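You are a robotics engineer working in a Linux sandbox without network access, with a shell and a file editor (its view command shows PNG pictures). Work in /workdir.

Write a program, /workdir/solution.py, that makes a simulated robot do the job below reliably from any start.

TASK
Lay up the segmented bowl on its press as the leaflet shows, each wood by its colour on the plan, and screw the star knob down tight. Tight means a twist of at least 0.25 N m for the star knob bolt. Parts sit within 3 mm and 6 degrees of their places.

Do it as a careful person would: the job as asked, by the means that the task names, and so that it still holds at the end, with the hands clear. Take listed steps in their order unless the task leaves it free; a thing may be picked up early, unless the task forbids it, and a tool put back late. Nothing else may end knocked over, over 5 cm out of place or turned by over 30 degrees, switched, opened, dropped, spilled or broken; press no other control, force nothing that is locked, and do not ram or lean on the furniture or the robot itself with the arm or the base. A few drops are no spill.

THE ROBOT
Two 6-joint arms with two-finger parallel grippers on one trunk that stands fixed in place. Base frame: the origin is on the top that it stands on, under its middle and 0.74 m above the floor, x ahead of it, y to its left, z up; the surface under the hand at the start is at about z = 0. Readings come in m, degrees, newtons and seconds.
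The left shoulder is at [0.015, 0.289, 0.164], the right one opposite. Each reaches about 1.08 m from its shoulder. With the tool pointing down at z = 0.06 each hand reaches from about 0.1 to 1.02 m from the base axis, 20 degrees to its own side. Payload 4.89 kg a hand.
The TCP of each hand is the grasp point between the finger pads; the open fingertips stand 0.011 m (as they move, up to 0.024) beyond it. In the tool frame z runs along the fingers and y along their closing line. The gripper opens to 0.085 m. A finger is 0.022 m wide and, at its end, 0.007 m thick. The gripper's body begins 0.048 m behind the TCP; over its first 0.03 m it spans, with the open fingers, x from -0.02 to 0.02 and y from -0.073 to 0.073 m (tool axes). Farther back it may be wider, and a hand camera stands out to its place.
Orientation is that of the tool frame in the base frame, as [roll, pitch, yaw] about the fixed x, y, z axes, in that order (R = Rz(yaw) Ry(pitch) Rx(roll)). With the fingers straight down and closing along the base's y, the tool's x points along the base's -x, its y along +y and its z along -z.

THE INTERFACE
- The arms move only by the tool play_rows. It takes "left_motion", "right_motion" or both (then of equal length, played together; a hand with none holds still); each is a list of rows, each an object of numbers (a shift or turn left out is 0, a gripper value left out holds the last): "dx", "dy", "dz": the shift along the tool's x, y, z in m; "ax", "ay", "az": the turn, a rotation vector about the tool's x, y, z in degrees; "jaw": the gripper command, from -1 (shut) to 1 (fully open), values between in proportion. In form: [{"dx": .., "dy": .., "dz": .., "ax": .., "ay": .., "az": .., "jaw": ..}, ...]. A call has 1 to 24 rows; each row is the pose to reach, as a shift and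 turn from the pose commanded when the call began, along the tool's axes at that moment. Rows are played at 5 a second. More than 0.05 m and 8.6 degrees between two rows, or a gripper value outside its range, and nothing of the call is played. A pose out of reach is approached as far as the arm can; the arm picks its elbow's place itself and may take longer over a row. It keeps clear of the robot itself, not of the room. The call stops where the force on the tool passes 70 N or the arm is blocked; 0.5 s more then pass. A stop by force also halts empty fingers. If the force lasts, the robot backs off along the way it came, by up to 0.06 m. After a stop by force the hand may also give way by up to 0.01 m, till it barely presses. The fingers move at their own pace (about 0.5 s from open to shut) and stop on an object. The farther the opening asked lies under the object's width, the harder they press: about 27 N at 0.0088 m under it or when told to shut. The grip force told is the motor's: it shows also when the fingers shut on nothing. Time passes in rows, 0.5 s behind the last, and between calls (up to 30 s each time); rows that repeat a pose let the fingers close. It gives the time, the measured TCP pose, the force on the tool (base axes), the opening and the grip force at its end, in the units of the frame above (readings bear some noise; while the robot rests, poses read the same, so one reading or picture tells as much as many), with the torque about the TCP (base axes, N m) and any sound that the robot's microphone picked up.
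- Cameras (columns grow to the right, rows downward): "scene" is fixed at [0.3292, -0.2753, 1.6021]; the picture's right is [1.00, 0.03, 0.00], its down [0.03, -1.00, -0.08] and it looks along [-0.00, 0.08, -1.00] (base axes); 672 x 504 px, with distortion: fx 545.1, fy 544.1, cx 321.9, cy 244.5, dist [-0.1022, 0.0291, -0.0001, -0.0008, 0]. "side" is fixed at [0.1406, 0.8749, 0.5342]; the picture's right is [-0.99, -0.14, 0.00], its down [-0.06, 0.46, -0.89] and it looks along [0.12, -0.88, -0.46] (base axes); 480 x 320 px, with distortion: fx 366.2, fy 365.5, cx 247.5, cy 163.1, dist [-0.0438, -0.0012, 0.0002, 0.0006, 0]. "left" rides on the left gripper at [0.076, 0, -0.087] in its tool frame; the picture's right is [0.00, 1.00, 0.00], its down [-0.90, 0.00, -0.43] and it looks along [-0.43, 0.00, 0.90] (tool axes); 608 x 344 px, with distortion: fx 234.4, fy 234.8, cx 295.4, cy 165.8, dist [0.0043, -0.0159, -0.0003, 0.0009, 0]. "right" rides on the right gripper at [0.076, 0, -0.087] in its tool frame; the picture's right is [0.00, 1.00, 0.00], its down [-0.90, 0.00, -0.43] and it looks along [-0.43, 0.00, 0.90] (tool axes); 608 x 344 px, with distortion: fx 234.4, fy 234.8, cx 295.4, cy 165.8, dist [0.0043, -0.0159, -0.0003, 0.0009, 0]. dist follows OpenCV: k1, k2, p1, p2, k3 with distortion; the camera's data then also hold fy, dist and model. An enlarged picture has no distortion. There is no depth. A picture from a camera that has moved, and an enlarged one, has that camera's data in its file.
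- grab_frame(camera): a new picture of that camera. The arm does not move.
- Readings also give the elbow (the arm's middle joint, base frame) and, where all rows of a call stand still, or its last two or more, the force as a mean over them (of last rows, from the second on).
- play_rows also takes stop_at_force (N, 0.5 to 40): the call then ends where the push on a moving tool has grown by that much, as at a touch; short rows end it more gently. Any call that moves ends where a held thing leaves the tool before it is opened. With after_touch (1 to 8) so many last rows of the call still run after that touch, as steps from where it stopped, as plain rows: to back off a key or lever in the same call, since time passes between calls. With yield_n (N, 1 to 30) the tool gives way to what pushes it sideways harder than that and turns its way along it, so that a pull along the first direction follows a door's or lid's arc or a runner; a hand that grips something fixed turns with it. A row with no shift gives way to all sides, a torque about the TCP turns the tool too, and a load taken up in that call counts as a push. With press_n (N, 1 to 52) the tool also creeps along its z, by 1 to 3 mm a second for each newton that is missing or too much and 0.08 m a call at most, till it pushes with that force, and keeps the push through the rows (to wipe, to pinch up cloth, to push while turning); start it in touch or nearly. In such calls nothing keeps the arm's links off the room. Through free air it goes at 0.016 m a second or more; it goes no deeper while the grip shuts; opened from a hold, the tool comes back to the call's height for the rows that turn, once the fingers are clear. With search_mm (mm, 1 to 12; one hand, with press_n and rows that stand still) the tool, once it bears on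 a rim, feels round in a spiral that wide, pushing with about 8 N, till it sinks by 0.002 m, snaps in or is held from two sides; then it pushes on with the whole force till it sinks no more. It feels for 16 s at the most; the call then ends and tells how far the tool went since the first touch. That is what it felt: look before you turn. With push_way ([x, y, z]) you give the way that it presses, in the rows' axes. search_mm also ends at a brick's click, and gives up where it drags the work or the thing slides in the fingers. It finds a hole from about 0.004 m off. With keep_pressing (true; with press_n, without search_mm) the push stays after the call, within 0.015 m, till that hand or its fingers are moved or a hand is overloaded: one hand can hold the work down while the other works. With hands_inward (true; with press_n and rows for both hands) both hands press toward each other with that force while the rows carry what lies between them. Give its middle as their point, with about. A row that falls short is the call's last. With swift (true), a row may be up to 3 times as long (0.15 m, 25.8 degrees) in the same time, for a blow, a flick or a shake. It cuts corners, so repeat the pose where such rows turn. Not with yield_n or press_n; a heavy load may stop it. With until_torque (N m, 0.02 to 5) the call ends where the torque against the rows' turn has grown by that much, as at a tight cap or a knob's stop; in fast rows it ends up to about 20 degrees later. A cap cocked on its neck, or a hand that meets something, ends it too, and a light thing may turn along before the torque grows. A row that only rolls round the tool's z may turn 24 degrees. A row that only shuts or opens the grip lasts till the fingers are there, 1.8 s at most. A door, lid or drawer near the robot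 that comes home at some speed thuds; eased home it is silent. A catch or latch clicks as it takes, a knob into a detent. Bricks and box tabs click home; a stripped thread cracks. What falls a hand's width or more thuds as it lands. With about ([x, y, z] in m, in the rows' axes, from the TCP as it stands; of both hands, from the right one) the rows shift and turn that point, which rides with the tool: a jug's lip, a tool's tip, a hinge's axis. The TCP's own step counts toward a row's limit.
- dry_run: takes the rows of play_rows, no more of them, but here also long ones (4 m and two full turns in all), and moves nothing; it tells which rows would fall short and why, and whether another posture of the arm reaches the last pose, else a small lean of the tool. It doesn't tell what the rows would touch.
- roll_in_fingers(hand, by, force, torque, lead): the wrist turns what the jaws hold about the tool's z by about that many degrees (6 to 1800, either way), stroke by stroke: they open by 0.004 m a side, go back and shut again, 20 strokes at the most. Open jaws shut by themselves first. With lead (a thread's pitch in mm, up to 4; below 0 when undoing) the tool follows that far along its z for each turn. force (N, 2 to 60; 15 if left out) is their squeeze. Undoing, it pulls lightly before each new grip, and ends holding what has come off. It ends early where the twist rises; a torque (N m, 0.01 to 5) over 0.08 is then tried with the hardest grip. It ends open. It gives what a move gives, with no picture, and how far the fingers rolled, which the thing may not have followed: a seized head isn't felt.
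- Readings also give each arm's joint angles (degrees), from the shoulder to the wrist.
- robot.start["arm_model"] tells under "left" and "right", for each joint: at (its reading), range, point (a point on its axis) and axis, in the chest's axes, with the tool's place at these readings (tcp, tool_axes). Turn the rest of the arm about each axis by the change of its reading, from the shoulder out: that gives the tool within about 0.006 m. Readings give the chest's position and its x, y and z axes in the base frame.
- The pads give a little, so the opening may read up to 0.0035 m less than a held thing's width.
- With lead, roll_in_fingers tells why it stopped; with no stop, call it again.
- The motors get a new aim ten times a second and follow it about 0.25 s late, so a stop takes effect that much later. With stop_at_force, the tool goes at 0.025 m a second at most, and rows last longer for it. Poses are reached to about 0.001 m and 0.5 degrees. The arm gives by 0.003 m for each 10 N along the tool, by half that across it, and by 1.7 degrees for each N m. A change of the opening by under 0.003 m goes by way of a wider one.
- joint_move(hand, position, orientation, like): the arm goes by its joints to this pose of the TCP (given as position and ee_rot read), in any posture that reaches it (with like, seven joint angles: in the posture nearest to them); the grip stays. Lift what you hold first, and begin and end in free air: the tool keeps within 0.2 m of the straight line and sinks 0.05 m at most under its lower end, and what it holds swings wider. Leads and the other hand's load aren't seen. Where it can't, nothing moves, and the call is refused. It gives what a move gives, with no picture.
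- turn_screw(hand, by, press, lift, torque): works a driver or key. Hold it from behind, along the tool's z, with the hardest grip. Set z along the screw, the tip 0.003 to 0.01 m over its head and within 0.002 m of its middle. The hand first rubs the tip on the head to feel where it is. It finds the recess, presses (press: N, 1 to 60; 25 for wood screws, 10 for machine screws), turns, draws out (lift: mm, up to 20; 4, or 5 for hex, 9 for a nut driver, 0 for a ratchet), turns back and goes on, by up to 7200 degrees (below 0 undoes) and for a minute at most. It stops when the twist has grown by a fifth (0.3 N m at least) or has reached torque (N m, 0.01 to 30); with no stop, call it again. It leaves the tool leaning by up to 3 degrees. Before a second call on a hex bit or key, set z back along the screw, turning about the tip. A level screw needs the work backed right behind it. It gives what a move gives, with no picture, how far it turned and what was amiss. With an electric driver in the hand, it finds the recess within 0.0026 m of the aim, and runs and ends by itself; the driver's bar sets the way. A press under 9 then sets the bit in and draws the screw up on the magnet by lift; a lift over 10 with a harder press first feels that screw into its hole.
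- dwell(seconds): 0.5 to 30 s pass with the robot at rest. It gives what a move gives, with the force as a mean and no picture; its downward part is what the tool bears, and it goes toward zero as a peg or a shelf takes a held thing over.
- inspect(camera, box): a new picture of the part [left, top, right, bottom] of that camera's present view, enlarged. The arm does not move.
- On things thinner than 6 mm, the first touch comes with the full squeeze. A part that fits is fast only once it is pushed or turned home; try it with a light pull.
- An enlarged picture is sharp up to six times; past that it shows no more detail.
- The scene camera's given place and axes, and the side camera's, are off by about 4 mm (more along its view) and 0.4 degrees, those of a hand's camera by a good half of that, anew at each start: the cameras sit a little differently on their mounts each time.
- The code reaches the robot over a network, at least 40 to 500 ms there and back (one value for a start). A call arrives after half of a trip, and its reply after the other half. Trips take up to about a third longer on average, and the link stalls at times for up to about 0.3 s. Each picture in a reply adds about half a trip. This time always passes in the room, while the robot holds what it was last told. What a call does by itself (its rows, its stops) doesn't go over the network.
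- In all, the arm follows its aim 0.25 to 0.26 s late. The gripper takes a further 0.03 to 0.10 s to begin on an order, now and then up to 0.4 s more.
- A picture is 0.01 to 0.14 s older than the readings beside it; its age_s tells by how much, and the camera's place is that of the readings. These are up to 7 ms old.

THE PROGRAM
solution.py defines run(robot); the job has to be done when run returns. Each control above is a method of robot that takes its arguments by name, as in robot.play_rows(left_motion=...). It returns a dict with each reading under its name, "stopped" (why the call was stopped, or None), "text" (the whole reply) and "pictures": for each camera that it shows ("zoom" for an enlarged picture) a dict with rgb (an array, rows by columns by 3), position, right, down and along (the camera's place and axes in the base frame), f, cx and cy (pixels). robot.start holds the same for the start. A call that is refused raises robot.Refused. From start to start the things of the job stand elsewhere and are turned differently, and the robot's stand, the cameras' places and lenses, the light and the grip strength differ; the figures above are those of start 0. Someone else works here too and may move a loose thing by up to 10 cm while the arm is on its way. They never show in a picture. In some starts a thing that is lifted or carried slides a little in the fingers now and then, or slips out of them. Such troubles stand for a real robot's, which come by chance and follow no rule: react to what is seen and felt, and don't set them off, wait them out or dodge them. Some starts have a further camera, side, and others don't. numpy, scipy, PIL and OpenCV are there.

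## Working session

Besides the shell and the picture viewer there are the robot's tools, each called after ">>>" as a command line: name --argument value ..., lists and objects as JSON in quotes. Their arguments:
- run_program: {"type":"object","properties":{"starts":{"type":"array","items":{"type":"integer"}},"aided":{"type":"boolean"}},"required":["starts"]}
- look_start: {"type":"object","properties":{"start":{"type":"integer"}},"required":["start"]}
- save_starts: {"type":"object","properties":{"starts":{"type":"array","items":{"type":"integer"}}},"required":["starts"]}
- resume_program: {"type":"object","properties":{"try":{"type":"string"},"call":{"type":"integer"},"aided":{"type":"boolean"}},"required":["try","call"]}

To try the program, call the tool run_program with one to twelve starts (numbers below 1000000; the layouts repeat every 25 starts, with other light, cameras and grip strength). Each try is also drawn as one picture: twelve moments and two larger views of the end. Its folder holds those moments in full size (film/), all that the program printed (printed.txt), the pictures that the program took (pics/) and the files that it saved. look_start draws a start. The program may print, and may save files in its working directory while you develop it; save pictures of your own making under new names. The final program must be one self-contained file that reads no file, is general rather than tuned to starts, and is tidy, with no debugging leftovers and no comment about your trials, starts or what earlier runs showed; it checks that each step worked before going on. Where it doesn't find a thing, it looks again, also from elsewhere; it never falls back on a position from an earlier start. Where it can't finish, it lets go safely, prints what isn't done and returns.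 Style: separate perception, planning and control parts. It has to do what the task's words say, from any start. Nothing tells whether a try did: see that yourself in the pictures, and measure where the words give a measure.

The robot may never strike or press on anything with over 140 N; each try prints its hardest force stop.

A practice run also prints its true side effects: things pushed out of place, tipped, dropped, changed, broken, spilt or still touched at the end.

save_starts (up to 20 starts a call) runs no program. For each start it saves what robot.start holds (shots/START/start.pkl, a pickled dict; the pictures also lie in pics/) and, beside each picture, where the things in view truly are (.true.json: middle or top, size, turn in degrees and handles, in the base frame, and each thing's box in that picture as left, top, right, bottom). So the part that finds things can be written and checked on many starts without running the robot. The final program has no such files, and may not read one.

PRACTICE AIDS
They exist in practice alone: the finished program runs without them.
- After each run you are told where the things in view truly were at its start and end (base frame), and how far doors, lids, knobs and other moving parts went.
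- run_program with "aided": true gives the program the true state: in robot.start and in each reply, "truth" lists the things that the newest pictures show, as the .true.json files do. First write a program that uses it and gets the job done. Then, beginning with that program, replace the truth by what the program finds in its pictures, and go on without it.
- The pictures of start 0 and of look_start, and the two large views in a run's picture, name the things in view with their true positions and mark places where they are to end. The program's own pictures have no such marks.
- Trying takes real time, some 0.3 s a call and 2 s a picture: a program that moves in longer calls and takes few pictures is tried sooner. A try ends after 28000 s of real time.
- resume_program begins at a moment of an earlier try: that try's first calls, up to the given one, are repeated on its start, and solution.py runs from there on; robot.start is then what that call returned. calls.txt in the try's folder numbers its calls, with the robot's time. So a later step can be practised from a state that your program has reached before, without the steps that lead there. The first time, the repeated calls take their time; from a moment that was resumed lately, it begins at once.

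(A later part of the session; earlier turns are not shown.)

```bash
cd /workdir; cat src/00_geometry.py src/10_models.py src/20_picture.py
```

```text
"""Lay up the segmented bowl on its press and screw the star knob down tight.

The order is the leaflet's: short cream, short brown, long red and long cream segments, each
at a field of its colour on the plan, then rim ring, pressure plate, washer and bolt.

The file has six parts: geometry, models, perception, planning, control and the job.
Lengths are in millimetres, angles in degrees and poses are 4 x 4 matrices; only the class
Link speaks to the robot, in the robot's units.
"""

import contextlib
import itertools
import math
from dataclasses import dataclass, field, replace
from functools import cached_property

import cv2
import numpy as np
from scipy.optimize import least_squares
from scipy.spatial.transform import Rotation


class Trouble(Exception):
    """A step did not work; the caller looks again and retries, or gives up."""


# ======================================================================================
# Geometry
# ======================================================================================

UP = np.array([0.0, 0.0, 1.0])


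def unit(vectors):
    vectors = np.asarray(vectors, float)
    return vectors / np.maximum(np.linalg.norm(vectors, axis=-1, keepdims=True), 1e-12)


def length(vectors):
    return np.linalg.norm(vectors, axis=-1)


def first_item(items):
    return items[0]


def heading(degrees):
    """Level unit vectors that point the given ways."""
    angle = np.radians(degrees)
    return np.stack([np.cos(angle), np.sin(angle), np.zeros_like(angle)], -1)


def bearing(vector):
    return math.degrees(math.atan2(vector[1], vector[0]))


def frame(position, rotation=np.eye(3)):
    pose = np.eye(4)
    pose[:3, :3], pose[:3, 3] = rotation, position
    return pose


def shift(x=0.0, y=0.0, z=0.0):
    return frame((x, y, z))


def turn(axis, degrees):
    cos, sin = math.cos(math.radians(degrees)), math.sin(math.radians(degrees))
    i, j = {"x": (1, 2), "y": (2, 0), "z": (0, 1)}[axis]
    pose = np.eye(4)
    pose[i, i], pose[i, j], pose[j, i], pose[j, j] = cos, -sin, sin, cos
    return pose


def flat(x, y, z=0.0, yaw=0.0):
    return shift(x, y, z) @ turn("z", yaw)


def inverse(pose):
    return frame(-pose[:3, :3].T @ pose[:3, 3], pose[:3, :3].T)


def carry(pose, points):
    return np.asarray(points, float) @ pose[:3, :3].T + pose[:3, 3]


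def to_twist(pose):
    """A pose as six numbers: its shift and its rotation vector."""
    return np.r_[pose[:3, 3], np.degrees(Rotation.from_matrix(pose[:3, :3]).as_rotvec())]


def from_twist(twist):
    return frame(twist[:3], cv2.Rodrigues(np.radians(np.asarray(twist[3:], float)))[0])


def apart(first, second):
    """How far two poses lie apart, and by what angle."""
    cos = (np.sum(first[:3, :3] * second[:3, :3]) - 1) / 2
    return length(first[:3, 3] - second[:3, 3]), math.degrees(math.acos(np.clip(cos, -1, 1)))


def lean(pose):
    """The angle between a pose's z axis and the vertical."""
    return math.degrees(math.acos(np.clip(pose[2, 2], -1, 1)))


def facing(direction):
    """A rotation whose z axis points along a direction."""
    z_axis = unit(direction)
    x_axis = unit(np.cross((0, 1, 0) if abs(z_axis[1]) < 0.9 else (1, 0, 0), z_axis))
    return np.c_[x_axis, np.cross(z_axis, x_axis), z_axis]


def straight(start, end, step, swing):
    """Poses along the straight way from start (left out) to end."""
    twist = to_twist(inverse(start) @ end)
    count = max(1, math.ceil(length(twist[:3]) / step), math.ceil(length(twist[3:]) / swing))
    return [start @ from_twist(twist * k / count) for k in range(1, count + 1)]


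def spaced(start, end, count):
    return np.linspace(np.asarray(start, float), np.asarray(end, float), count)


DOWN = turn("y", 180)


class Solid:
    """A convex prism, a cylinder or a tube that stands along the z axis of its pose."""

    def __init__(self, bottom, top, radius=0.0, bore=0.0, outline=None, pose=np.eye(4)):
        self.bottom, self.top, self.radius, self.bore = bottom, top, radius, bore
        self.pose, self.back = pose, inverse(pose)
        self.outline = None if outline is None else np.asarray(outline, float)
        rim = radius * heading(np.arange(0, 360, 15))[:, :2] if outline is None else self.outline
        sides = np.roll(rim, -1, 0) - rim
        self.normals = unit(np.c_[sides[:, 1], -sides[:, 0]])
        self.offsets = np.sum(self.normals * rim, 1)
        self.corners = carry(pose, [(x, y, z) for z in (bottom, top) for x, y in rim])

    def distance(self, points):
        """The signed distance from its surface."""
        local = carry(self.back, points)
        if self.outline is None:
            radial = np.hypot(local[..., 0], local[..., 1])
            across = radial - self.radius
            if self.bore:
                across = np.maximum(across, self.bore - radial)
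        else:
            across = np.max(local[..., :2] @ self.normals.T - self.offsets, -1)
        along = np.maximum(self.bottom - local[..., 2], local[..., 2] - self.top)
        outside = np.hypot(np.maximum(across, 0), np.maximum(along, 0))
        return outside + np.minimum(np.maximum(across, along), 0)


def box(x_range, y_range, z_range, pose=np.eye(4)):
    (x0, x1), (y0, y1) = x_range, y_range
    return Solid(*z_range, outline=[(x0, y0), (x1, y0), (x1, y1), (x0, y1)], pose=pose)


# ======================================================================================
# Models: the parts, the fixtures and the hand
# ======================================================================================

PLAN_HEIGHT, DISC_HEIGHT, PRESS_RADIUS = 18.0, 32.0, 126.0
INNER_FIELDS, OUTER_FIELDS, HALF_FIELD = (77.0, 99.0), (102.0, 119.5), 20.16
SEGMENT_HEIGHT, DOWEL_HEIGHT, DOWEL_RADIUS = 22.0, 9.0, 3.0
SHORT_RADIUS, LONG_RADIUS = 58.0, 70.0
RING_HEIGHT, RING_BORE, RING_RADIUS, RING_HOLES = 12.0, 63.5, 93.0, 78.0
SPIGOT_HEIGHT, PLATE_TOP, RECESS_FLOOR, BOSS_TOP = 6.5, 15.5, 32.5, 36.5
WASHER_HEIGHT = 12.7
SHAFT_LENGTH, COLLAR_HEIGHT, KNOB_TOP, KNOB_RADIUS = 104.0, 8.0, 26.0, 26.3
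THREAD_PITCH, THREAD_TRAVEL = 1.5, 8.0
FULL_OPENING = 85.0


def circle(centre, radius, count, start=0.0, end=360.0):
    """Points of a level circle, each with its tangent."""
    angles = start + (np.arange(count) + 0.5) / count * (end - start)
    return np.c_[np.asarray(centre, float) + radius * heading(angles), heading(angles + 90)]


def line(start, end, spacing=3.0):
    """Points of a straight edge, each with its tangent."""
    start, end = np.asarray(start, float), np.asarray(end, float)
    count = max(2, round(length(end - start) / spacing))
    points = spaced(start, end, count + 2)[1:-1]
    return np.c_[points, np.tile(unit(end - start), (count, 1))]


def fingertip(opening):
    """How far the fingertips stand beyond the TCP."""
    return np.interp(opening, [0, 28, 45, 60, 85], [24.0, 23.7, 21.9, 19.0, 10.6])


@dataclass(eq=False)
class Grip:
    """A way to hold a part. An exact grip lines the part up well enough to fit it."""
    tool: np.ndarray
    width: float
    cost: float
    exact: bool


def grips_round(axes, width, depths, cost=0.0, exact=lambda angle: False, angles=range(0, 360, 15)):
    """Grips that close along the y axis of axes and come from all round it, at angle 0 from +z."""
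    return [Grip(axes @ turn("y", angle) @ DOWN @ turn("z", flip) @ shift(z=depth - fingertip(width)),
                 width, cost + 0.3 * rank, exact(angle))
            for angle in angles for flip in (0, 180) for rank, depth in enumerate(depths)]


@dataclass(eq=False)
class Shape:
    """What is known of a kind of thing, in its own frame.

    edges holds points with tangents; rods holds (x, y, bottom, top, radius) of upright round
    pieces, whose outline depends on the view. rests are poses in which it lies on the table, the
    most useful first; in that one it looks the same again after a turn by period. A reversible thing is
    the same upside down. Its heart is the middle of its bulk. least_support is the share of its
    edges that a picture has to bear out.
    """
    name: str
    colour: str
    solids: list
    edges: np.ndarray = field(default_factory=lambda: np.zeros((0, 6)))
    rods: list = field(default_factory=list)
    grips: list = field(default_factory=list)
    rests: list = field(default_factory=lambda: [np.eye(4)])
    period: float = 360.0
    reversible: bool = False
    heart: tuple = None
    least_support: float = 0.68

    def __post_init__(self):
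        self.corners = np.vstack([solid.corners for solid in self.solids])
        self.centre = (self.corners.min(0) + self.corners.max(0)) / 2
        self.heart = self.centre if self.heart is None else np.asarray(self.heart, float)
        self.reach = length(self.corners - self.centre).max()
        axes = [spaced((x, y, bottom), (x, y, top), 12) for x, y, bottom, top, _ in self.rods]
        self.skin = np.vstack([self.corners, self.edges[::2, :3], *axes])

    def distance(self, points):
        return np.min([solid.distance(points) for solid in self.solids], 0)

    @cached_property
    def surface(self):
        """Points spread evenly over it, and their normals."""
        points = np.random.default_rng(0).uniform(self.corners.min(0) - 1, self.corners.max(0) + 1, (40000, 3))
        points = points[np.abs(self.distance(points)) < 0.6][:260]
        slopes = [self.distance(points + step) - self.distance(points - step) for step in 0.1 * np.eye(3)]
        return points, unit(np.transpose(slopes))


@dataclass(eq=False)
class Thing:
    shape: Shape
    pose: np.ndarray

    @property
    def centre(self):
        return carry(self.pose, self.shape.centre)

    @property
    def corners(self):
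        return carry(self.pose, self.shape.corners)

    def distance(self, points):
        return self.shape.distance(carry(inverse(self.pose), points))

    @property
    def at_ease(self):
        """Whether it lies on the table in its usual way."""
        rest = self.shape.rests[0]
        return abs(lean(self.pose) - lean(rest)) < 6 and abs(self.pose[2, 3] - rest[2, 3]) < 5

    def sits_at(self, seat):
        """Whether it is in its place; the bolt may still stand on its thread."""
        x, y, z = self.pose[:3, 3] - seat[:3, 3]
        angle = apart(self.pose, seat)[1] if self.shape in (*SEGMENTS, RING) else lean(self.pose)
        return math.hypot(x, y, max(0.0, z - THREAD_TRAVEL) if self.shape is BOLT else z) < 2.8 and angle < 4

    def tidied(self):
        """The same thing, described with its z axis upward and its y axis level where its symmetry allows."""
        pose = self.pose
        if self.shape.reversible and lean(pose) > 90:
            pose = pose @ shift(z=2 * self.shape.centre[2]) @ turn("y", 180)
        if self.shape in (PLATE, WASHER, BOLT) and lean(pose) > 3:
            pose = pose @ turn("z", bearing(-pose[2, :2]))
        return Thing(self.shape, pose)


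def resting(solids, downward):
    """The pose in which solids lie on the table with a direction of their own pointing down."""
    pose = frame((0, 0, 0), facing(-np.asarray(downward, float)).T)
    return shift(z=-min(carry(pose, solid.corners)[:, 2].min() for solid in solids)) @ pose


def segment_shape(name, colour, outer, inner, width, hole, dowels):
    top, half = SEGMENT_HEIGHT, width / 2
    outline = [(-inner / 2, -half), (inner / 2, -half), (outer / 2, half), (-outer / 2, half)]
    solids = [Solid(0, top, outline=outline)]
    solids += [Solid(top, top + DOWEL_HEIGHT, DOWEL_RADIUS, pose=shift(x, y)) for x, y in dowels]
    edges = []
    for first, second in zip(outline, outline[1:] + outline[:1]):
        edges += [line((*first, z), (*second, z)) for z in (0, top)] + [line((*first, 0), (*first, top))]
    edges += [circle((side * hole[0], hole[1], z), hole[2], 14) for side in (-1, 1) for z in (0, top)]
    edges += [circle((x, y, top + DOWEL_HEIGHT - 1), DOWEL_RADIUS - 0.3, 12) for x, y in dowels]
    rods = [(x, y, top + 1, top + DOWEL_HEIGHT - 2, DOWEL_RADIUS) for x, y in dowels]
    grips = grips_round(shift(z=top / 2), width, (6, 2, -2), exact=lambda angle: angle == 0)
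    grips += grips_round(flat(0, half - 5, top / 2, 90), outer, (6, 2), cost=2.0)
    # by the ends, as near to the outer face as the fingers get while it lies on that face
    grips += grips_round(flat(0, half - 10, 10, 90), outer - 1.5, (0,), cost=4.0, angles=(-45,))
    ends = [(side * width, (inner - outer) / 2, 0) for side in (-1, 1)]
    on_dowels = [(0, -DOWEL_HEIGHT, y + half - 2) for _, y in dowels[:1]]
    rests = [np.eye(4)] + [resting(solids, way) for way in (*ends, (0, -1, 0), (0, 1, 0), *on_dowels)]
    return Shape(name, colour, solids, np.vstack(edges), rods, grips, rests, reversible=not dowels)


def round_grips(width, tip_height, radius=0.0, angles=(0,), cost=0.0):
    """Grips from above on a round part, through its middle or on its band at a radius."""
    return [grip for yaw in range(0, 360 if radius else 180, 15)
            for grip in grips_round(turn("z", yaw) @ shift(0, radius, tip_height), width, (0,), cost,
                                    lambda angle: True, angles)]


def ring_shape():
    holes = RING_HOLES * heading(np.arange(0, 360, 90)) + RING_HEIGHT * UP
    solids = [Solid(0, RING_HEIGHT - 1, RING_RADIUS, RING_BORE), Solid(0, RING_HEIGHT, RING_RADIUS - 1, RING_BORE + 1)]
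    edges = [circle((0, 0, RING_HEIGHT), RING_BORE + 1, 60), circle((0, 0, RING_HEIGHT - 1), RING_RADIUS, 90)]
    edges += [circle(hole, 3.55, 20) for hole in holes]
    grips = round_grips(RING_RADIUS - RING_BORE, 2.5, (RING_RADIUS + RING_BORE) / 2)
    return Shape("rim ring", "brown", solids, np.vstack(edges), grips=grips, period=90, reversible=True,
                 least_support=0.58)


def plate_shape():
    solids = [Solid(SPIGOT_HEIGHT, PLATE_TOP - 1, 84.2), Solid(0, PLATE_TOP, 62, 6), Solid(0, BOSS_TOP - 1, 25, 17),
              Solid(0, BOSS_TOP, 24, 18), Solid(0, RECESS_FLOOR, 25, 7.3)]
    edges = [circle((0, 0, PLATE_TOP - 1), 84.2, 90), circle((0, 0, BOSS_TOP - 1), 25, 40),
             circle((0, 0, BOSS_TOP), 17.8, 40), circle((0, 0, RECESS_FLOOR - 1.5), 5.73, 20)]
    grips = round_grips(50, PLATE_TOP + 3) + round_grips(50, PLATE_TOP + 5, angles=(-15, 15), cost=1.0)
    grips += round_grips(50, PLATE_TOP + 7.5, angles=(-30, 30), cost=2.0)
    return Shape("pressure plate", "tan", solids, np.vstack(edges), grips=grips, period=0, least_support=0.6)


def washer_shape():
    solids = [Solid(1, WASHER_HEIGHT - 1, 16, 6.3), Solid(0, WASHER_HEIGHT, 15, 7.3)]
    edges = [circle((0, 0, z), radius, count)
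             for face, bevel in ((0, 1), (WASHER_HEIGHT, WASHER_HEIGHT - 1))
             for z, radius, count in ((face, 15, 48), (bevel, 16, 48), (face, 7.3, 24), (bevel, 6.3, 24))]
    above_boss = BOSS_TOP - RECESS_FLOOR + 1
    grips = round_grips(32, above_boss) + round_grips(32, above_boss + 2.8, angles=(-15, 15), cost=2.5)
    for yaw in range(0, 180, 30):
        grips += grips_round(flat(0, 0, WASHER_HEIGHT / 2, yaw), 32, (2, -2), 2.0, angles=(-45, -30, -15, 15, 30, 45))
    return Shape("washer", "grey", solids, np.vstack(edges), [(0, 0, 1, WASHER_HEIGHT - 1, 16)], grips, period=0,
                 reversible=True)


def bolt_shape():
    solids = [Solid(-SHAFT_LENGTH, 0, 4.6), Solid(0, COLLAR_HEIGHT, 11.5), Solid(COLLAR_HEIGHT, KNOB_TOP, 21.5),
              Solid(COLLAR_HEIGHT + 3, KNOB_TOP - 3, KNOB_RADIUS - 1)]
    edges = [circle((0, 0, -SHAFT_LENGTH), 4, 16), circle((0, 0, 0), 11.5, 24)]
    edges += [circle((0, 0, z), 21.5, 36) for z in (COLLAR_HEIGHT, KNOB_TOP)]
    rods = [(0, 0, -SHAFT_LENGTH + 2, -2, 4.6), (0, 0, 1, COLLAR_HEIGHT - 1, 11.5)]
    grips = grips_round(shift(z=(COLLAR_HEIGHT + KNOB_TOP) / 2), 2 * KNOB_RADIUS, (12, 7))
    for grip in grips:
        shaft = -grip.tool[2, :3]
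        grip.exact = shaft[0] > 0.2 and shaft[2] > 0.2
        grip.cost += 5 * max(0.0, shaft[0] - 0.72)
    for below in (18, 35, 52, 70):
        grips += grips_round(shift(z=-below), 9.5, (6, 3), 1.5 + below / 30,
                             angles=(*range(60, 121, 15), *range(240, 301, 15)))
    grips = [Grip(turn("z", roll) @ grip.tool, grip.width, grip.cost + 0.02 * abs(roll), grip.exact)
             for grip in grips for roll in (0, -20, 20, -35, 35)]
    lying = shift(z=21.8) @ turn("y", 80.5)
    return Shape("star knob bolt", "grey", solids, np.vstack(edges), rods, grips, [lying], heart=(0, 0, 15), least_support=0.54)


def leaflet_shape():
    """A sloping sheet on a stand; its frame lies in the middle of its lower edge."""
    slope = turn("y", 29)
    return Shape("leaflet", "mixed", [box((0, 6), (-212, 212), (0, 306), slope), box((60, 190), (-212, 212), (0, 100))],
                 heart=(60, 0, 105))


SHORT_DOWELS = [(-12.68, 5.75), (12.68, 5.75)]
SHORT_CREAM = segment_shape("short cream segment", "cream", 58.85, 35.5, 28, (8.45, -4.67, 3.35), SHORT_DOWELS)
SHORT_BROWN = segment_shape("short brown segment", "brown", 58.85, 35.5, 28, (8.45, -4.67, 3.35), SHORT_DOWELS)
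LONG_RED = segment_shape("long red segment", "red", 69.3, 44.5, 30, (12.68, -6.25, 3.5), [(0, 8)])
LONG_CREAM = segment_shape("long cream segment", "cream", 69.3, 44.5, 30, (12.68, -6.25, 3.5), [])
SEGMENTS = (SHORT_CREAM, SHORT_BROWN, LONG_RED, LONG_CREAM)
RING, PLATE, WASHER, BOLT, LEAFLET = ring_shape(), plate_shape(), washer_shape(), bolt_shape(), leaflet_shape()
PRESS = Shape("press", "mixed", [Solid(0, PLAN_HEIGHT, PRESS_RADIUS, 5), Solid(PLAN_HEIGHT, DISC_HEIGHT, 68, 5),
                               Solid(DISC_HEIGHT, DISC_HEIGHT + DOWEL_HEIGHT, 57, 51)], period=0)
DISC = Shape("base disc", "orange", PRESS.solids[1:2])
HOLDER = Shape("bolt holder", "tan", [Solid(0, 40, 38), Solid(40, 70, 32), Solid(70, 90, 24), Solid(90, 111, 18)], period=0)
MAST = Shape("mast", "grey", [Solid(0, 32, 52), Solid(0, 120, 28), box((-130, 74), (-27, 27), (82, 113)),
                               Solid(0, 650, 22, pose=shift(z=110) @ turn("y", -14)),
                               box((-260, -70), (-100, 100), (700, 900))])
ARM_BASE = Shape("arm base", "grey", [Solid(0, 100, 75), Solid(100, 230, 60)])
# The press stands in the middle of the bench, and the room is given in a level frame at the press.
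BENCH = np.array([(-430.0, -645.0), (450.0, 645.0)])
ROOM = Shape("wall and next benches", "grey", [
    box((455, 600), (-1600, 1600), (0, 1500)),
    *(box(x_range, sorted((side * near, side * 1600)), (0, height)) for side in (-1, 1)
      for x_range, near, height in (((-450, 460), 830, 130), ((150, 460), 700, 310)))])

CAMERA_MOUNT = frame((75.8, 0.1, -87.0), (turn("y", -25.5) @ turn("z", 90))[:3, :3])


def hand_balls(opening):
    """The gripper with its camera as rows of (x, y, z, radius) in the tool frame; fingers first."""
    tip, half = fingertip(opening), opening / 2
    finger = [(x, half + 3.5, tip - 3.5, 3.5) for x in (-7.5, 0, 7.5)]
    finger += [(x, half + 6.5, tip - back, 6.5) for x in (-5, 5) for back in (11, 20, 29)]
    finger += [(x, half + 13, tip - 40, 10) for x in (-5, 5)] + [(x, half + 22, tip - 52, 11) for x in (-9, 9)]
    finger += [(x, half / 2 + 37, tip / 2 - 70, 13) for x in (-6, 6)] + [(0, half / 4 + 42, -80, 19)]
    finger += [(x, 12 + (half + 2) * share, tip * share - 62 + 22 * share, 8) for x in (-12, 0, 12) for share in (0.2, 0.55)]
    body = [(0, 0, -100, 40), (0, 0, -130, 40), (83, 0, -97, 23), (55, 0, -112, 20), (-47, 0, -98, 17)]
    return np.array([(x, side * y, z, radius) for side in (-1, 1) for x, y, z, radius in finger] + body)


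# ======================================================================================
# Perception
# ======================================================================================

class Picture:
    """A picture without distortion; its pose has x to the right, y downward and z along the view.

    table_tint is how its camera sees the bare table, once that is known.
    """

    def __init__(self, rgb, pose, focal, centre, table_tint=None):
        self.rgb, self.pose, self.focal, self.centre = rgb, pose, focal, np.asarray(centre, float)
        self.size = np.array(rgb.shape[1::-1])
        self.table_tint = table_tint

    @classmethod
    def from_reply(cls, data):
        left, _, right = np.linalg.svd(np.array([data["right"], data["down"], data["along"]], float).T)
        pose = frame(1000 * np.asarray(data["position"], float), left @ right)
        return cls(np.asarray(data["rgb"]), pose, float(data["f"]), (data["cx"], data["cy"]))

    def placed(self, pose, table_tint=None):
        return Picture(self.rgb, pose, self.focal, self.centre, self.table_tint if table_tint is None else table_tint)

    @property
    def eye(self):
        return self.pose[:3, 3]

    @property
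    def pixels(self):
        return np.dstack(np.meshgrid(*map(np.arange, self.size)))

    @cached_property
    def smooth(self):
        return cv2.GaussianBlur(self.rgb.astype(np.float32), (0, 0), 0.7)

    @property
    def tints(self):
        """ln(red / green), ln(blue / green) and ln(green) of each pixel."""
        logs = np.log(self.smooth + 4)
        return np.dstack([logs[..., 0] - logs[..., 1], logs[..., 2] - logs[..., 1], logs[..., 1]])

    def project(self, points):
        local = (points - self.eye) @ self.pose[:3, :3]
        return self.centre + self.focal * local[..., :2] / np.maximum(local[..., 2:], 1.0)

    def on_level(self, pixels, height):
        """The points at a height that pixels show."""
        pixels = (np.asarray(pixels, float) - self.centre) / self.focal
        rays = np.concatenate([pixels, np.ones_like(pixels[..., :1])], -1) @ self.pose[:3, :3].T
        return self.eye + rays * (height - self.eye[2]) / rays[..., 2:]

    def holds(self, pixels, border=0.0):
        return np.all((pixels >= border) & (pixels <= self.size - 1 - border), -1)

    def pixels_per_mm(self, point):
        return self.focal / max((point - self.eye) @ self.pose[:3, 2], 1.0)

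    def frame_round(self, points, border):
        """The box [left, top, right, bottom] in this view that holds the points with a border."""
        pixels, border = self.project(points), border * self.pixels_per_mm(np.mean(points, 0))
        low = np.clip(pixels.min(0) - border, 0, self.size - 60)
        return np.r_[low, np.clip(pixels.max(0) + border, low + 60, self.size)]


def top_view(pictures, x_range, y_range, scale):
    """Pictures from one place, redrawn as one view straight down, scale pixels to the mm of table.

    What none of them shows is black.
    """
    eye = pictures[0].eye
    size = int((x_range[1] - x_range[0]) * scale), int((y_range[1] - y_range[0]) * scale)
    view = Picture(np.zeros((size[1], size[0], 3), np.uint8), frame(eye, np.diag([1.0, -1, -1])), scale * eye[2],
                   (scale * (eye[0] - x_range[0]), scale * (y_range[1] - eye[1])))
    points = view.on_level(view.pixels, 0.0)
    for picture in pictures:
        pixels = picture.project(points).astype(np.float32)
        shown = picture.holds(pixels, 2)
        view.rgb[shown] = np.maximum(cv2.remap(picture.rgb, pixels, None, cv2.INTER_LINEAR)[shown], 1)
    return view
```

```bash
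cd /workdir; cat src/21_edges.py src/22_finder.py
```

```text
def outline(thing, eye):
    """A thing's edges as seen from a place: points with tangents, in its own frame."""
    eye, edges = carry(inverse(thing.pose), eye), [thing.shape.edges]
    for x, y, bottom, top, radius in thing.shape.rods:
        towards = eye[:2] - (x, y)
        if length(towards) > 1.5 * radius:
            for side in (-1, 1):
                way = bearing(towards) + side * math.degrees(math.acos(radius / length(towards)))
                foot = (x, y, 0) + radius * heading(way)
                edges.append(line(foot + bottom * UP, foot + top * UP, 2.0))
    return np.vstack(edges)


def in_sight(points, eye, things, balls):
    """Which points neither things nor the robot's balls hide from the eye."""
    rays = unit(eye - points)
    steps = points[:, None] + rays[:, None] * np.array([1, 2, 3.5, 6, 9, 13, 18, 24, 31, 40, 52, 68, 90])[:, None]
    seen = np.ones(len(points), bool)
    for thing in things:
        near = length(steps - thing.centre) < thing.shape.reach
        if near.any():
            seen[np.nonzero(near)[0][thing.distance(steps[near]) < -0.12]] = False
    offsets = balls[None, :, :3] - points[:, None]
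    along = np.sum(offsets * rays[:, None], -1)
    between = (along > 0) & (along < length(eye - points)[:, None] - balls[:, 3])
    return seen & ~np.any(between & (np.sum(offsets**2, -1) - along**2 < balls[:, 3] ** 2), 1)


def find_edges(picture, pose, edges, reach, contrast=None):
    """Looks across each model edge, up to reach pixels to either side, for the edge in the picture.

    contrast gives, for each point, the change of colour expected towards the left of its tangent.
    Returns the pixels found, the directions looked along, and where there was an edge.
    """
    pixels = picture.project(carry(pose, edges[:, :3]))
    ahead = picture.project(carry(pose, edges[:, :3] + 0.2 * edges[:, 3:])) - pixels
    along = unit(ahead)
    across = np.c_[along[:, 1], -along[:, 0]]
    offsets = np.arange(-math.ceil(reach) - 1.5, math.ceil(reach) + 1.6, 0.5)
    profile = 0
    for aside in (-1.5, 0, 1.5):
        where = pixels[:, None] + offsets[:, None] * across[:, None] + aside * along[:, None]
        profile += cv2.remap(picture.smooth, where.astype(np.float32), None, cv2.INTER_CUBIC,
                             borderMode=cv2.BORDER_REPLICATE) / 3
    change, offsets = (profile[:, 4:] - profile[:, :-4]) / 2, offsets[2:-2]
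    if contrast is None:
        strength = length(change - 0.6 * change.mean(-1, keepdims=True))
    else:
        strength = np.sum(change * contrast[:, None], -1)
    rows = np.arange(len(edges))
    peaks = (strength[:, 1:-1] >= strength[:, :-2]) & (strength[:, 1:-1] >= strength[:, 2:])
    best = 1 + np.argmax(peaks * strength[:, 1:-1] * np.exp(-(offsets[1:-1] / reach) ** 2), 1)
    before, peak, after = (strength[rows, best + k] for k in (-1, 0, 1))
    found = offsets[best] + 0.25 * (before - after) / np.minimum(before - 2 * peak + after, -1e-6)
    good = peaks[rows, best - 1] & (peak > 0.6 + 0.012 * profile.mean((1, 2)))
    return pixels + np.where(good, found, 0)[:, None] * across, across, good


def rightly_matched(model, found, across, scale):
    """Which edges found in a picture lie nearer to their own model edge than to one beside it."""
    aside = np.sum((model[None] - model[:, None]) * across[:, None], -1)
    error = np.sum((found - model) * across, 1)[:, None]
    ahead = np.sqrt(np.maximum(length(model[None] - model[:, None]) ** 2 - aside**2, 0))
    rival = (np.abs(across @ across.T) > 0.95) & (ahead < 3 * scale) & (np.abs(aside) > 0.3 * scale + 0.15 * ahead)
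    return ~np.any(rival & (np.abs(error - aside) < np.abs(error)), 1)


def solve(misfit, start, spread):
    """The values, near zero as spread says, that make a misfit in pixels small; outliers count little."""
    free = np.flatnonzero(spread)

    def expand(scaled):
        values = np.zeros(len(spread))
        values[free] = scaled * spread[free]
        return values

    def robust(scaled):
        errors = misfit(expand(scaled))
        return np.r_[errors * np.sqrt(np.log1p(errors**2) / np.maximum(errors**2, 1e-12)), 2 * scaled]

    return expand(least_squares(robust, start[free] / spread[free], method="lm", xtol=1e-4, ftol=1e-5).x)


def refine(thing, views, spread, reaches, others=(), axes=None):
    """Fits a thing's edges to views, each a picture with the robot's balls at that moment.

    spread says how far the pose may be off along and about axes (the thing's own if none are
    given); reaches are the search widths of the rounds, in mm. Returns the thing at its fitted
    pose, and the share of its edges in sight that the pictures bear out.
    """
    axes = thing.pose @ shift(*thing.shape.centre) if axes is None else axes
    held, values, spread = inverse(axes) @ thing.pose, np.zeros(6), np.array(spread, float)

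    def pose_for(twist):
        return axes @ from_twist(twist) @ held

    def errors(twist):
        pose = pose_for(twist)
        return [np.sum((picture.project(carry(pose, points)) - pixels) * across, 1)
                for picture, points, pixels, across, _ in matches]

    for reach in reaches:
        trial, matches, beside = Thing(thing.shape, pose_for(values)), [], []
        for picture, balls in views:
            edges, scale = outline(trial, picture.eye), picture.pixels_per_mm(trial.centre)
            points = carry(trial.pose, edges[:, :3])
            apart_from_others = np.all([other.distance(points) > 2 for other in others], 0)
            edges = edges[picture.holds(picture.project(points), 4) & apart_from_others
                          & in_sight(points, picture.eye, [trial, *others], balls)]
            if len(edges):
                model = picture.project(carry(trial.pose, edges[:, :3]))
                pixels, across, good = find_edges(picture, trial.pose, edges, max(1.5, reach * scale))
                good &= rightly_matched(model, pixels, across, scale)
                matches.append((picture, edges[good, :3], pixels[good], across[good], max(0.8, 0.45 * scale)))
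                beside.append(length(model[:, None] - model[good]) < 1.4 * scale)
        if sum(len(match[1]) for match in matches) < 12:
            return thing, 0.0
        values = solve(lambda twist: np.concatenate(errors(twist)), values, spread)
    # Of two edges close beside each other, as at a bevel, a picture may show only one.
    borne_out = np.concatenate([near[:, np.abs(error) < match[4]].any(1)
                                for near, error, match in zip(beside, errors(values), matches)])
    return Thing(thing.shape, pose_for(values)), borne_out.sum() / max(len(borne_out), 0.2 * len(thing.shape.edges))


def quarter_turn(picture, pose, radius, height):
    """The logarithms of the colours round a circle, degree by degree, summed over its four quarters."""
    pixels = picture.project(carry(pose, radius * heading(np.arange(360)) + height * UP))
    colours = cv2.remap(picture.smooth, pixels[None].astype(np.float32), None, cv2.INTER_LINEAR)
    return np.log(colours + 4).reshape(4, 90, 3).sum(0)


def by_its_holes(picture, ring):
    """The rim ring, turned so that its holes lie on the dark spots of its band."""
    brightness = quarter_turn(picture, ring.pose, RING_HOLES, RING_HEIGHT)[:, 0]
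    spots = sum(np.roll(brightness, step) for step in (-1, 0, 1)) - 0.75 * sum(np.roll(brightness, step) for step in (-6, -5, 5, 6))
    return Thing(RING, ring.pose @ turn("z", np.argmin(spots)))


@dataclass
class Plan:
    """The plan on the press. Its frame has a white inner field at 0 degrees; red_at is -22.5 or 22.5."""
    pose: np.ndarray
    red_at: float

    @classmethod
    def read(cls, view, press):
        """The plan as a top view shows it: the rings of fields repeat four times a turn."""
        def phase(fields, weights):
            colours = quarter_turn(view, press.pose, np.mean(fields), PLAN_HEIGHT)
            return math.degrees(np.angle(colours @ weights @ np.exp(4j * np.radians(np.arange(90))))) / 4

        white, red = phase(INNER_FIELDS, (0, 1, 0)), phase(OUTER_FIELDS, (1, -1, 0))
        return cls(press.pose @ turn("z", white), 22.5 if (red - white) % 90 < 45 else -22.5)

    def seats(self, shape):
        """The poses in which a segment or the rim ring may sit."""
        first = {SHORT_CREAM: 0.0, SHORT_BROWN: 45.0, LONG_CREAM: -self.red_at}.get(shape, self.red_at)
        layer = 2 if shape is RING else int(shape in (LONG_RED, LONG_CREAM))
        place = shift(0, (SHORT_RADIUS, LONG_RADIUS, 0)[layer], DISC_HEIGHT + layer * SEGMENT_HEIGHT)
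        return [self.pose @ turn("z", first + 90 * k - 90) @ place for k in range(4)]

    def fields(self):
        """Each kind of field: its colour, its inner and outer radius, and where the first of its four lies."""
        return [("white", *INNER_FIELDS, 0.0), ("brown", *INNER_FIELDS, 45.0),
                ("white", *OUTER_FIELDS, -self.red_at), ("red", *OUTER_FIELDS, self.red_at)]

    def coloured(self, picture):
        """Each kind of field's colour, with the pixels of a picture that look towards it."""
        local = carry(inverse(self.pose), picture.on_level(picture.pixels, PLAN_HEIGHT))
        radius, angle = length(local[..., :2]), np.degrees(np.arctan2(local[..., 1], local[..., 0]))
        return [(colour, (radius > inner) & (radius < outer) & (np.abs((angle - middle + 45) % 90 - 45) < HALF_FIELD))
                for colour, inner, outer, middle in self.fields()]

    def edges(self):
        """The borders of the fields, each run with the field on its left, and the contrast there."""
        edges, contrast, centre = [], [], PLAN_HEIGHT * UP
        for (colour, inner, outer, middle), k in itertools.product(self.fields(), range(4)):
            wider = -0.7 if colour == "white" else 0.0
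            low, high = middle + 90 * k - HALF_FIELD, middle + 90 * k + HALF_FIELD
            sides = [centre + np.outer(ends, heading(way)) + wider * heading(way + aside)
                     for ends, way, aside in (((inner, outer), low, -90), ((outer, inner), high, 90))]
            border = np.vstack([circle(centre, outer + wider, 12, low + 1, high - 1),
                                circle(centre, inner - wider, 12, low + 1, high - 1) * (1, 1, 1, -1, -1, -1),
                                *(line(*side) for side in sides)])
            edges.append(border)
            contrast += [(0, 0, 1) if colour == "white" else (0, -1, 0)] * len(border)
        edges = np.vstack(edges)
        outside_disc = length(edges[:, :2]) > 80
        return edges[outside_disc], np.array(contrast, float)[outside_disc]


def fit_plan(plan, views, things, camera_spread, reaches):
    """Fits the plan to views, and with it the error of the camera's mounting.

    Returns the plan, that error, and the share of the fields' borders that the pictures bear out.
    """
    edges, contrast = plan.edges()
    spread = np.r_[20, 20, 1.5 * any(camera_spread), 0, 0, 10, camera_spread]
    values = np.zeros(12)

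    def errors(trial):
        pose, error = plan.pose @ from_twist(trial[:6]), from_twist(trial[6:])
        return np.concatenate([np.sum((picture.placed(picture.pose @ error).project(carry(pose, points)) - pixels)
                                      * across, 1) for picture, points, pixels, across in matches])

    for reach in reaches:
        pose, matches, count = plan.pose @ from_twist(values[:6]), [], 0
        for picture, balls in views:
            moved = picture.placed(picture.pose @ from_twist(values[6:]))
            points = carry(pose, edges[:, :3])
            seen = moved.holds(moved.project(points), 6) & in_sight(points, moved.eye, things, balls)
            if seen.any():
                width = max(2.0, reach * moved.pixels_per_mm(pose[:3, 3]))
                pixels, across, good = find_edges(moved, pose, edges[seen], width, contrast[seen])
                matches.append((picture, edges[seen][good, :3], pixels[good], across[good]))
                count += seen.sum()
        if sum(len(match[1]) for match in matches) < 60:
            return plan, np.eye(4), 0.0
        values = solve(errors, values, spread)
    support = np.sum(np.abs(errors(values)) < 1) / count
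    return Plan(plan.pose @ from_twist(values[:6]), plan.red_at), from_twist(values[6:]), support


# the tints of each colour, less the table's
COLOURS = {
    "table": [(0.0, 0.0, 0.0), (0.0, -0.03, -0.7)],
    "grey": [(0.38, -0.02, 0.5), (0.34, -0.05, -0.9), (0.14, -0.03, -1.6)],
    "cream": [(0.5, -0.26, 0.3), (0.45, -0.16, 1.0)],
    "tan": [(0.62, -0.45, 0.0)],
    "orange": [(0.84, -0.7, 0.0), (0.82, -0.55, 0.0)],
    "brown": [(0.74, -0.29, -0.7)],
    "red": [(1.3, -0.35, -0.6)],
}


def colour_labels(picture):
    """For each pixel, which of the job's colours it has."""
    tints, weights = picture.tints - picture.table_tint, np.array([1, 1, 0.15], np.float32)
    return np.argmin([np.min([np.sum(((tints - np.float32(tint)) * weights) ** 2, -1) for tint in tones], 0)
                      for tones in COLOURS.values()], 0)


def grown(mask, pixels):
    size = 2 * round(pixels) + 1
    return cv2.dilate(mask.astype(np.uint8), cv2.getStructuringElement(cv2.MORPH_ELLIPSE, (size, size))) > 0


def hull_of_largest(mask):
    """The convex hull of a mask's largest patch."""
    patches, _ = cv2.findContours(mask.astype(np.uint8), cv2.RETR_EXTERNAL, cv2.CHAIN_APPROX_SIMPLE)
    hull = np.zeros(mask.shape, np.uint8)
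    if patches:
        cv2.fillConvexPoly(hull, cv2.convexHull(max(patches, key=cv2.contourArea)), 1)
    return hull > 0


def silhouette(picture, thing, corner=(0, 0), size=None):
    """The pixels that a thing covers, in the whole picture or in a window of it."""
    def filled(points):
        local = (carry(thing.pose, points) - picture.eye) @ picture.pose[:3, 2]
        pixels = picture.project(carry(thing.pose, points[local > 20])) - corner
        mask = np.zeros(tuple(picture.size if size is None else size)[::-1], np.uint8)
        if len(pixels) > 2:
            cv2.fillConvexPoly(mask, cv2.convexHull(np.round(16 * pixels).astype(np.int32)), 1, shift=4)
        return mask > 0

    covered = False
    for solid in thing.shape.solids:
        part = filled(solid.corners)
        if solid.bore:
            ends = [carry(solid.pose, circle((0, 0, z), solid.bore, 36)[:, :3]) for z in (solid.bottom, solid.top)]
            part &= ~(filled(ends[0]) & filled(ends[1]))
        covered = covered | part
    return covered


def robot_silhouette(picture, balls):
    mask = np.zeros(picture.rgb.shape[:2], np.uint8)
    for *centre, radius in balls:
        if (centre - picture.eye) @ picture.pose[:3, 2] > 1.3 * radius:
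            rim = np.array(centre) + radius * heading(np.arange(0, 360, 30)) @ facing(picture.eye - centre).T
            cv2.fillConvexPoly(mask, cv2.convexHull(np.round(picture.project(rim)).astype(np.int32)), 1)
    return mask > 0


class Finder:
    """Finds things on the table by their colour and silhouette, in a top view of 1 pixel to the mm."""

    def __init__(self, view, balls, fixtures, doubt, bounds):
        """Searches within bounds. The robot's balls and the fixtures are left out, with a border of doubt mm."""
        self.view = view
        places = view.on_level(view.pixels, 0.0)[..., :2]
        table = np.all((places > bounds[0]) & (places < bounds[1]), -1) & view.rgb.any(-1)
        robot = np.any([robot_silhouette(view, balls), *(silhouette(view, thing) for thing in fixtures)], 0)
        view.table_tint = np.median(view.tints[table & ~robot], 0)
        labels = colour_labels(view)
        self.colours = {name: (labels == index) & view.rgb.any(-1) for index, name in enumerate(COLOURS)}
        overexposed = view.smooth[..., :2].min(-1) > 235
        self.colours["cream"] |= overexposed & self.colours["grey"]
        self.colours["mixed"] = ~self.colours["table"]
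        table &= hull_of_largest(self.colours["table"] & ~grown(robot, doubt) & table)
        table &= grown(~robot, doubt + 8)
        self.open = table & ~(grown(robot, doubt) & (self.colours["grey"] | robot & self.colours["table"]))

    def account_for(self, thing, doubt=3.0):
        """Takes a thing's pixels out of the search."""
        covered = silhouette(self.view, thing)
        covered |= grown(covered, doubt) & ~self.colours["table"]
        self.open &= ~covered | (self.colours["grey"] if thing.shape is HOLDER else False)

    def _evidence(self, shape):
        """1 where a pixel speaks for the shape, -1 where it speaks against it."""
        return np.select([~self.open, self.colours[shape.colour], self.colours["table"]], [0, 1, -1], 0.25).astype(np.float32)

    def _template(self, shape, place, yaw):
        """A thing at rest with its heart over a place, its picture, and where the picture's corner lies."""
        heart = carry(shape.rests[0], shape.heart)
        thing = Thing(shape, flat(*place[:2], 0, yaw) @ shift(-heart[0], -heart[1]) @ shape.rests[0])
        pixels = self.view.project(thing.corners)
        corner = np.floor(pixels.min(0) - 6).astype(int)
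        return thing, silhouette(self.view, thing, corner, np.ceil(pixels.max(0) + 7).astype(int) - corner), corner

    def _promise(self, shape):
        """For each pixel, how much its surroundings look like the shape's heart."""
        span = round(shape.reach + 20)
        place = self.view.on_level(self.view.size / 2, 0.0)
        kernel = 0.0
        for yaw in np.arange(0, max(shape.period, 1), 30):
            thing = self._template(shape, place, yaw)[0]
            corner = np.round(self.view.project(carry(thing.pose, shape.heart))) - span
            kernel += silhouette(self.view, thing, corner, (2 * span + 1,) * 2)
        kernel = kernel.astype(np.float32) ** 3
        return cv2.filter2D(self._evidence(shape), -1, kernel / kernel.sum(), borderType=cv2.BORDER_CONSTANT)

    def _slide(self, shape, evidence, place, yaw, reach):
        """The best fit of one silhouette within reach of a place: score, place, yaw and thing."""
        thing, mask, corner = self._template(shape, place, yaw)
        border = grown(mask, 4) & ~grown(mask, 1)
        offset = np.float32([[1, 0, reach - corner[0]], [0, 1, reach - corner[1]]])
        window = cv2.warpAffine(evidence, offset, (mask.shape[1] + 2 * reach, mask.shape[0] + 2 * reach))
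        inside, spill = (cv2.matchTemplate(values, np.float32(part / part.sum()), cv2.TM_CCORR)
                         for values, part in ((window, mask), (np.maximum(window, 0), border)))
        _, score, _, best = cv2.minMaxLoc(inside - 0.6 * spill)
        step = np.array([best[0] - reach, reach - best[1], 0]) / self.view.pixels_per_mm(thing.centre)
        return score, place + step, yaw, Thing(shape, frame(step) @ thing.pose)

    def _match(self, shape, pixel):
        """The pose near a pixel in which the shape fits best, and its score."""
        evidence, reach = self._evidence(shape), round(8 + shape.reach / 4)
        place = self.view.on_level(pixel, carry(shape.rests[0], shape.heart)[2])
        yaws = range(-40, 41, 10) if shape is LEAFLET else range(0, 360, 10) if shape.period == 360 else [0]
        _, place, yaw, _ = max((self._slide(shape, evidence, place, yaw, reach) for yaw in yaws), key=first_item)
        score, _, _, thing = max((self._slide(shape, evidence, place, yaw + more, 8) for more in range(-6, 7, 2)),
                                 key=first_item)
        return score, thing

    def find(self, shapes, most=1, least_score=0.4):
        """Up to so many things of shapes that share a colour, the clearest first."""
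        promise, found = self._promise(shapes[0]), []
        for _ in range(most + 5):
            _, peak, _, pixel = cv2.minMaxLoc(promise)
            if peak < 0.05:
                break
            cv2.circle(promise, pixel, round(0.5 * shapes[0].reach), -1.0, -1)
            score, thing = max((self._match(shape, pixel) for shape in shapes), key=first_item)
            if score > least_score:
                found.append((score, thing))
                promise[silhouette(self.view, thing)] = -1
        kept = []
        for score, thing in sorted(found, key=first_item, reverse=True):
            if len(kept) < most and all(other.distance(thing.centre) > 0 for other in kept):
                thing.score = score #DEV
                kept.append(thing)
                self.account_for(thing)
        return kept
```

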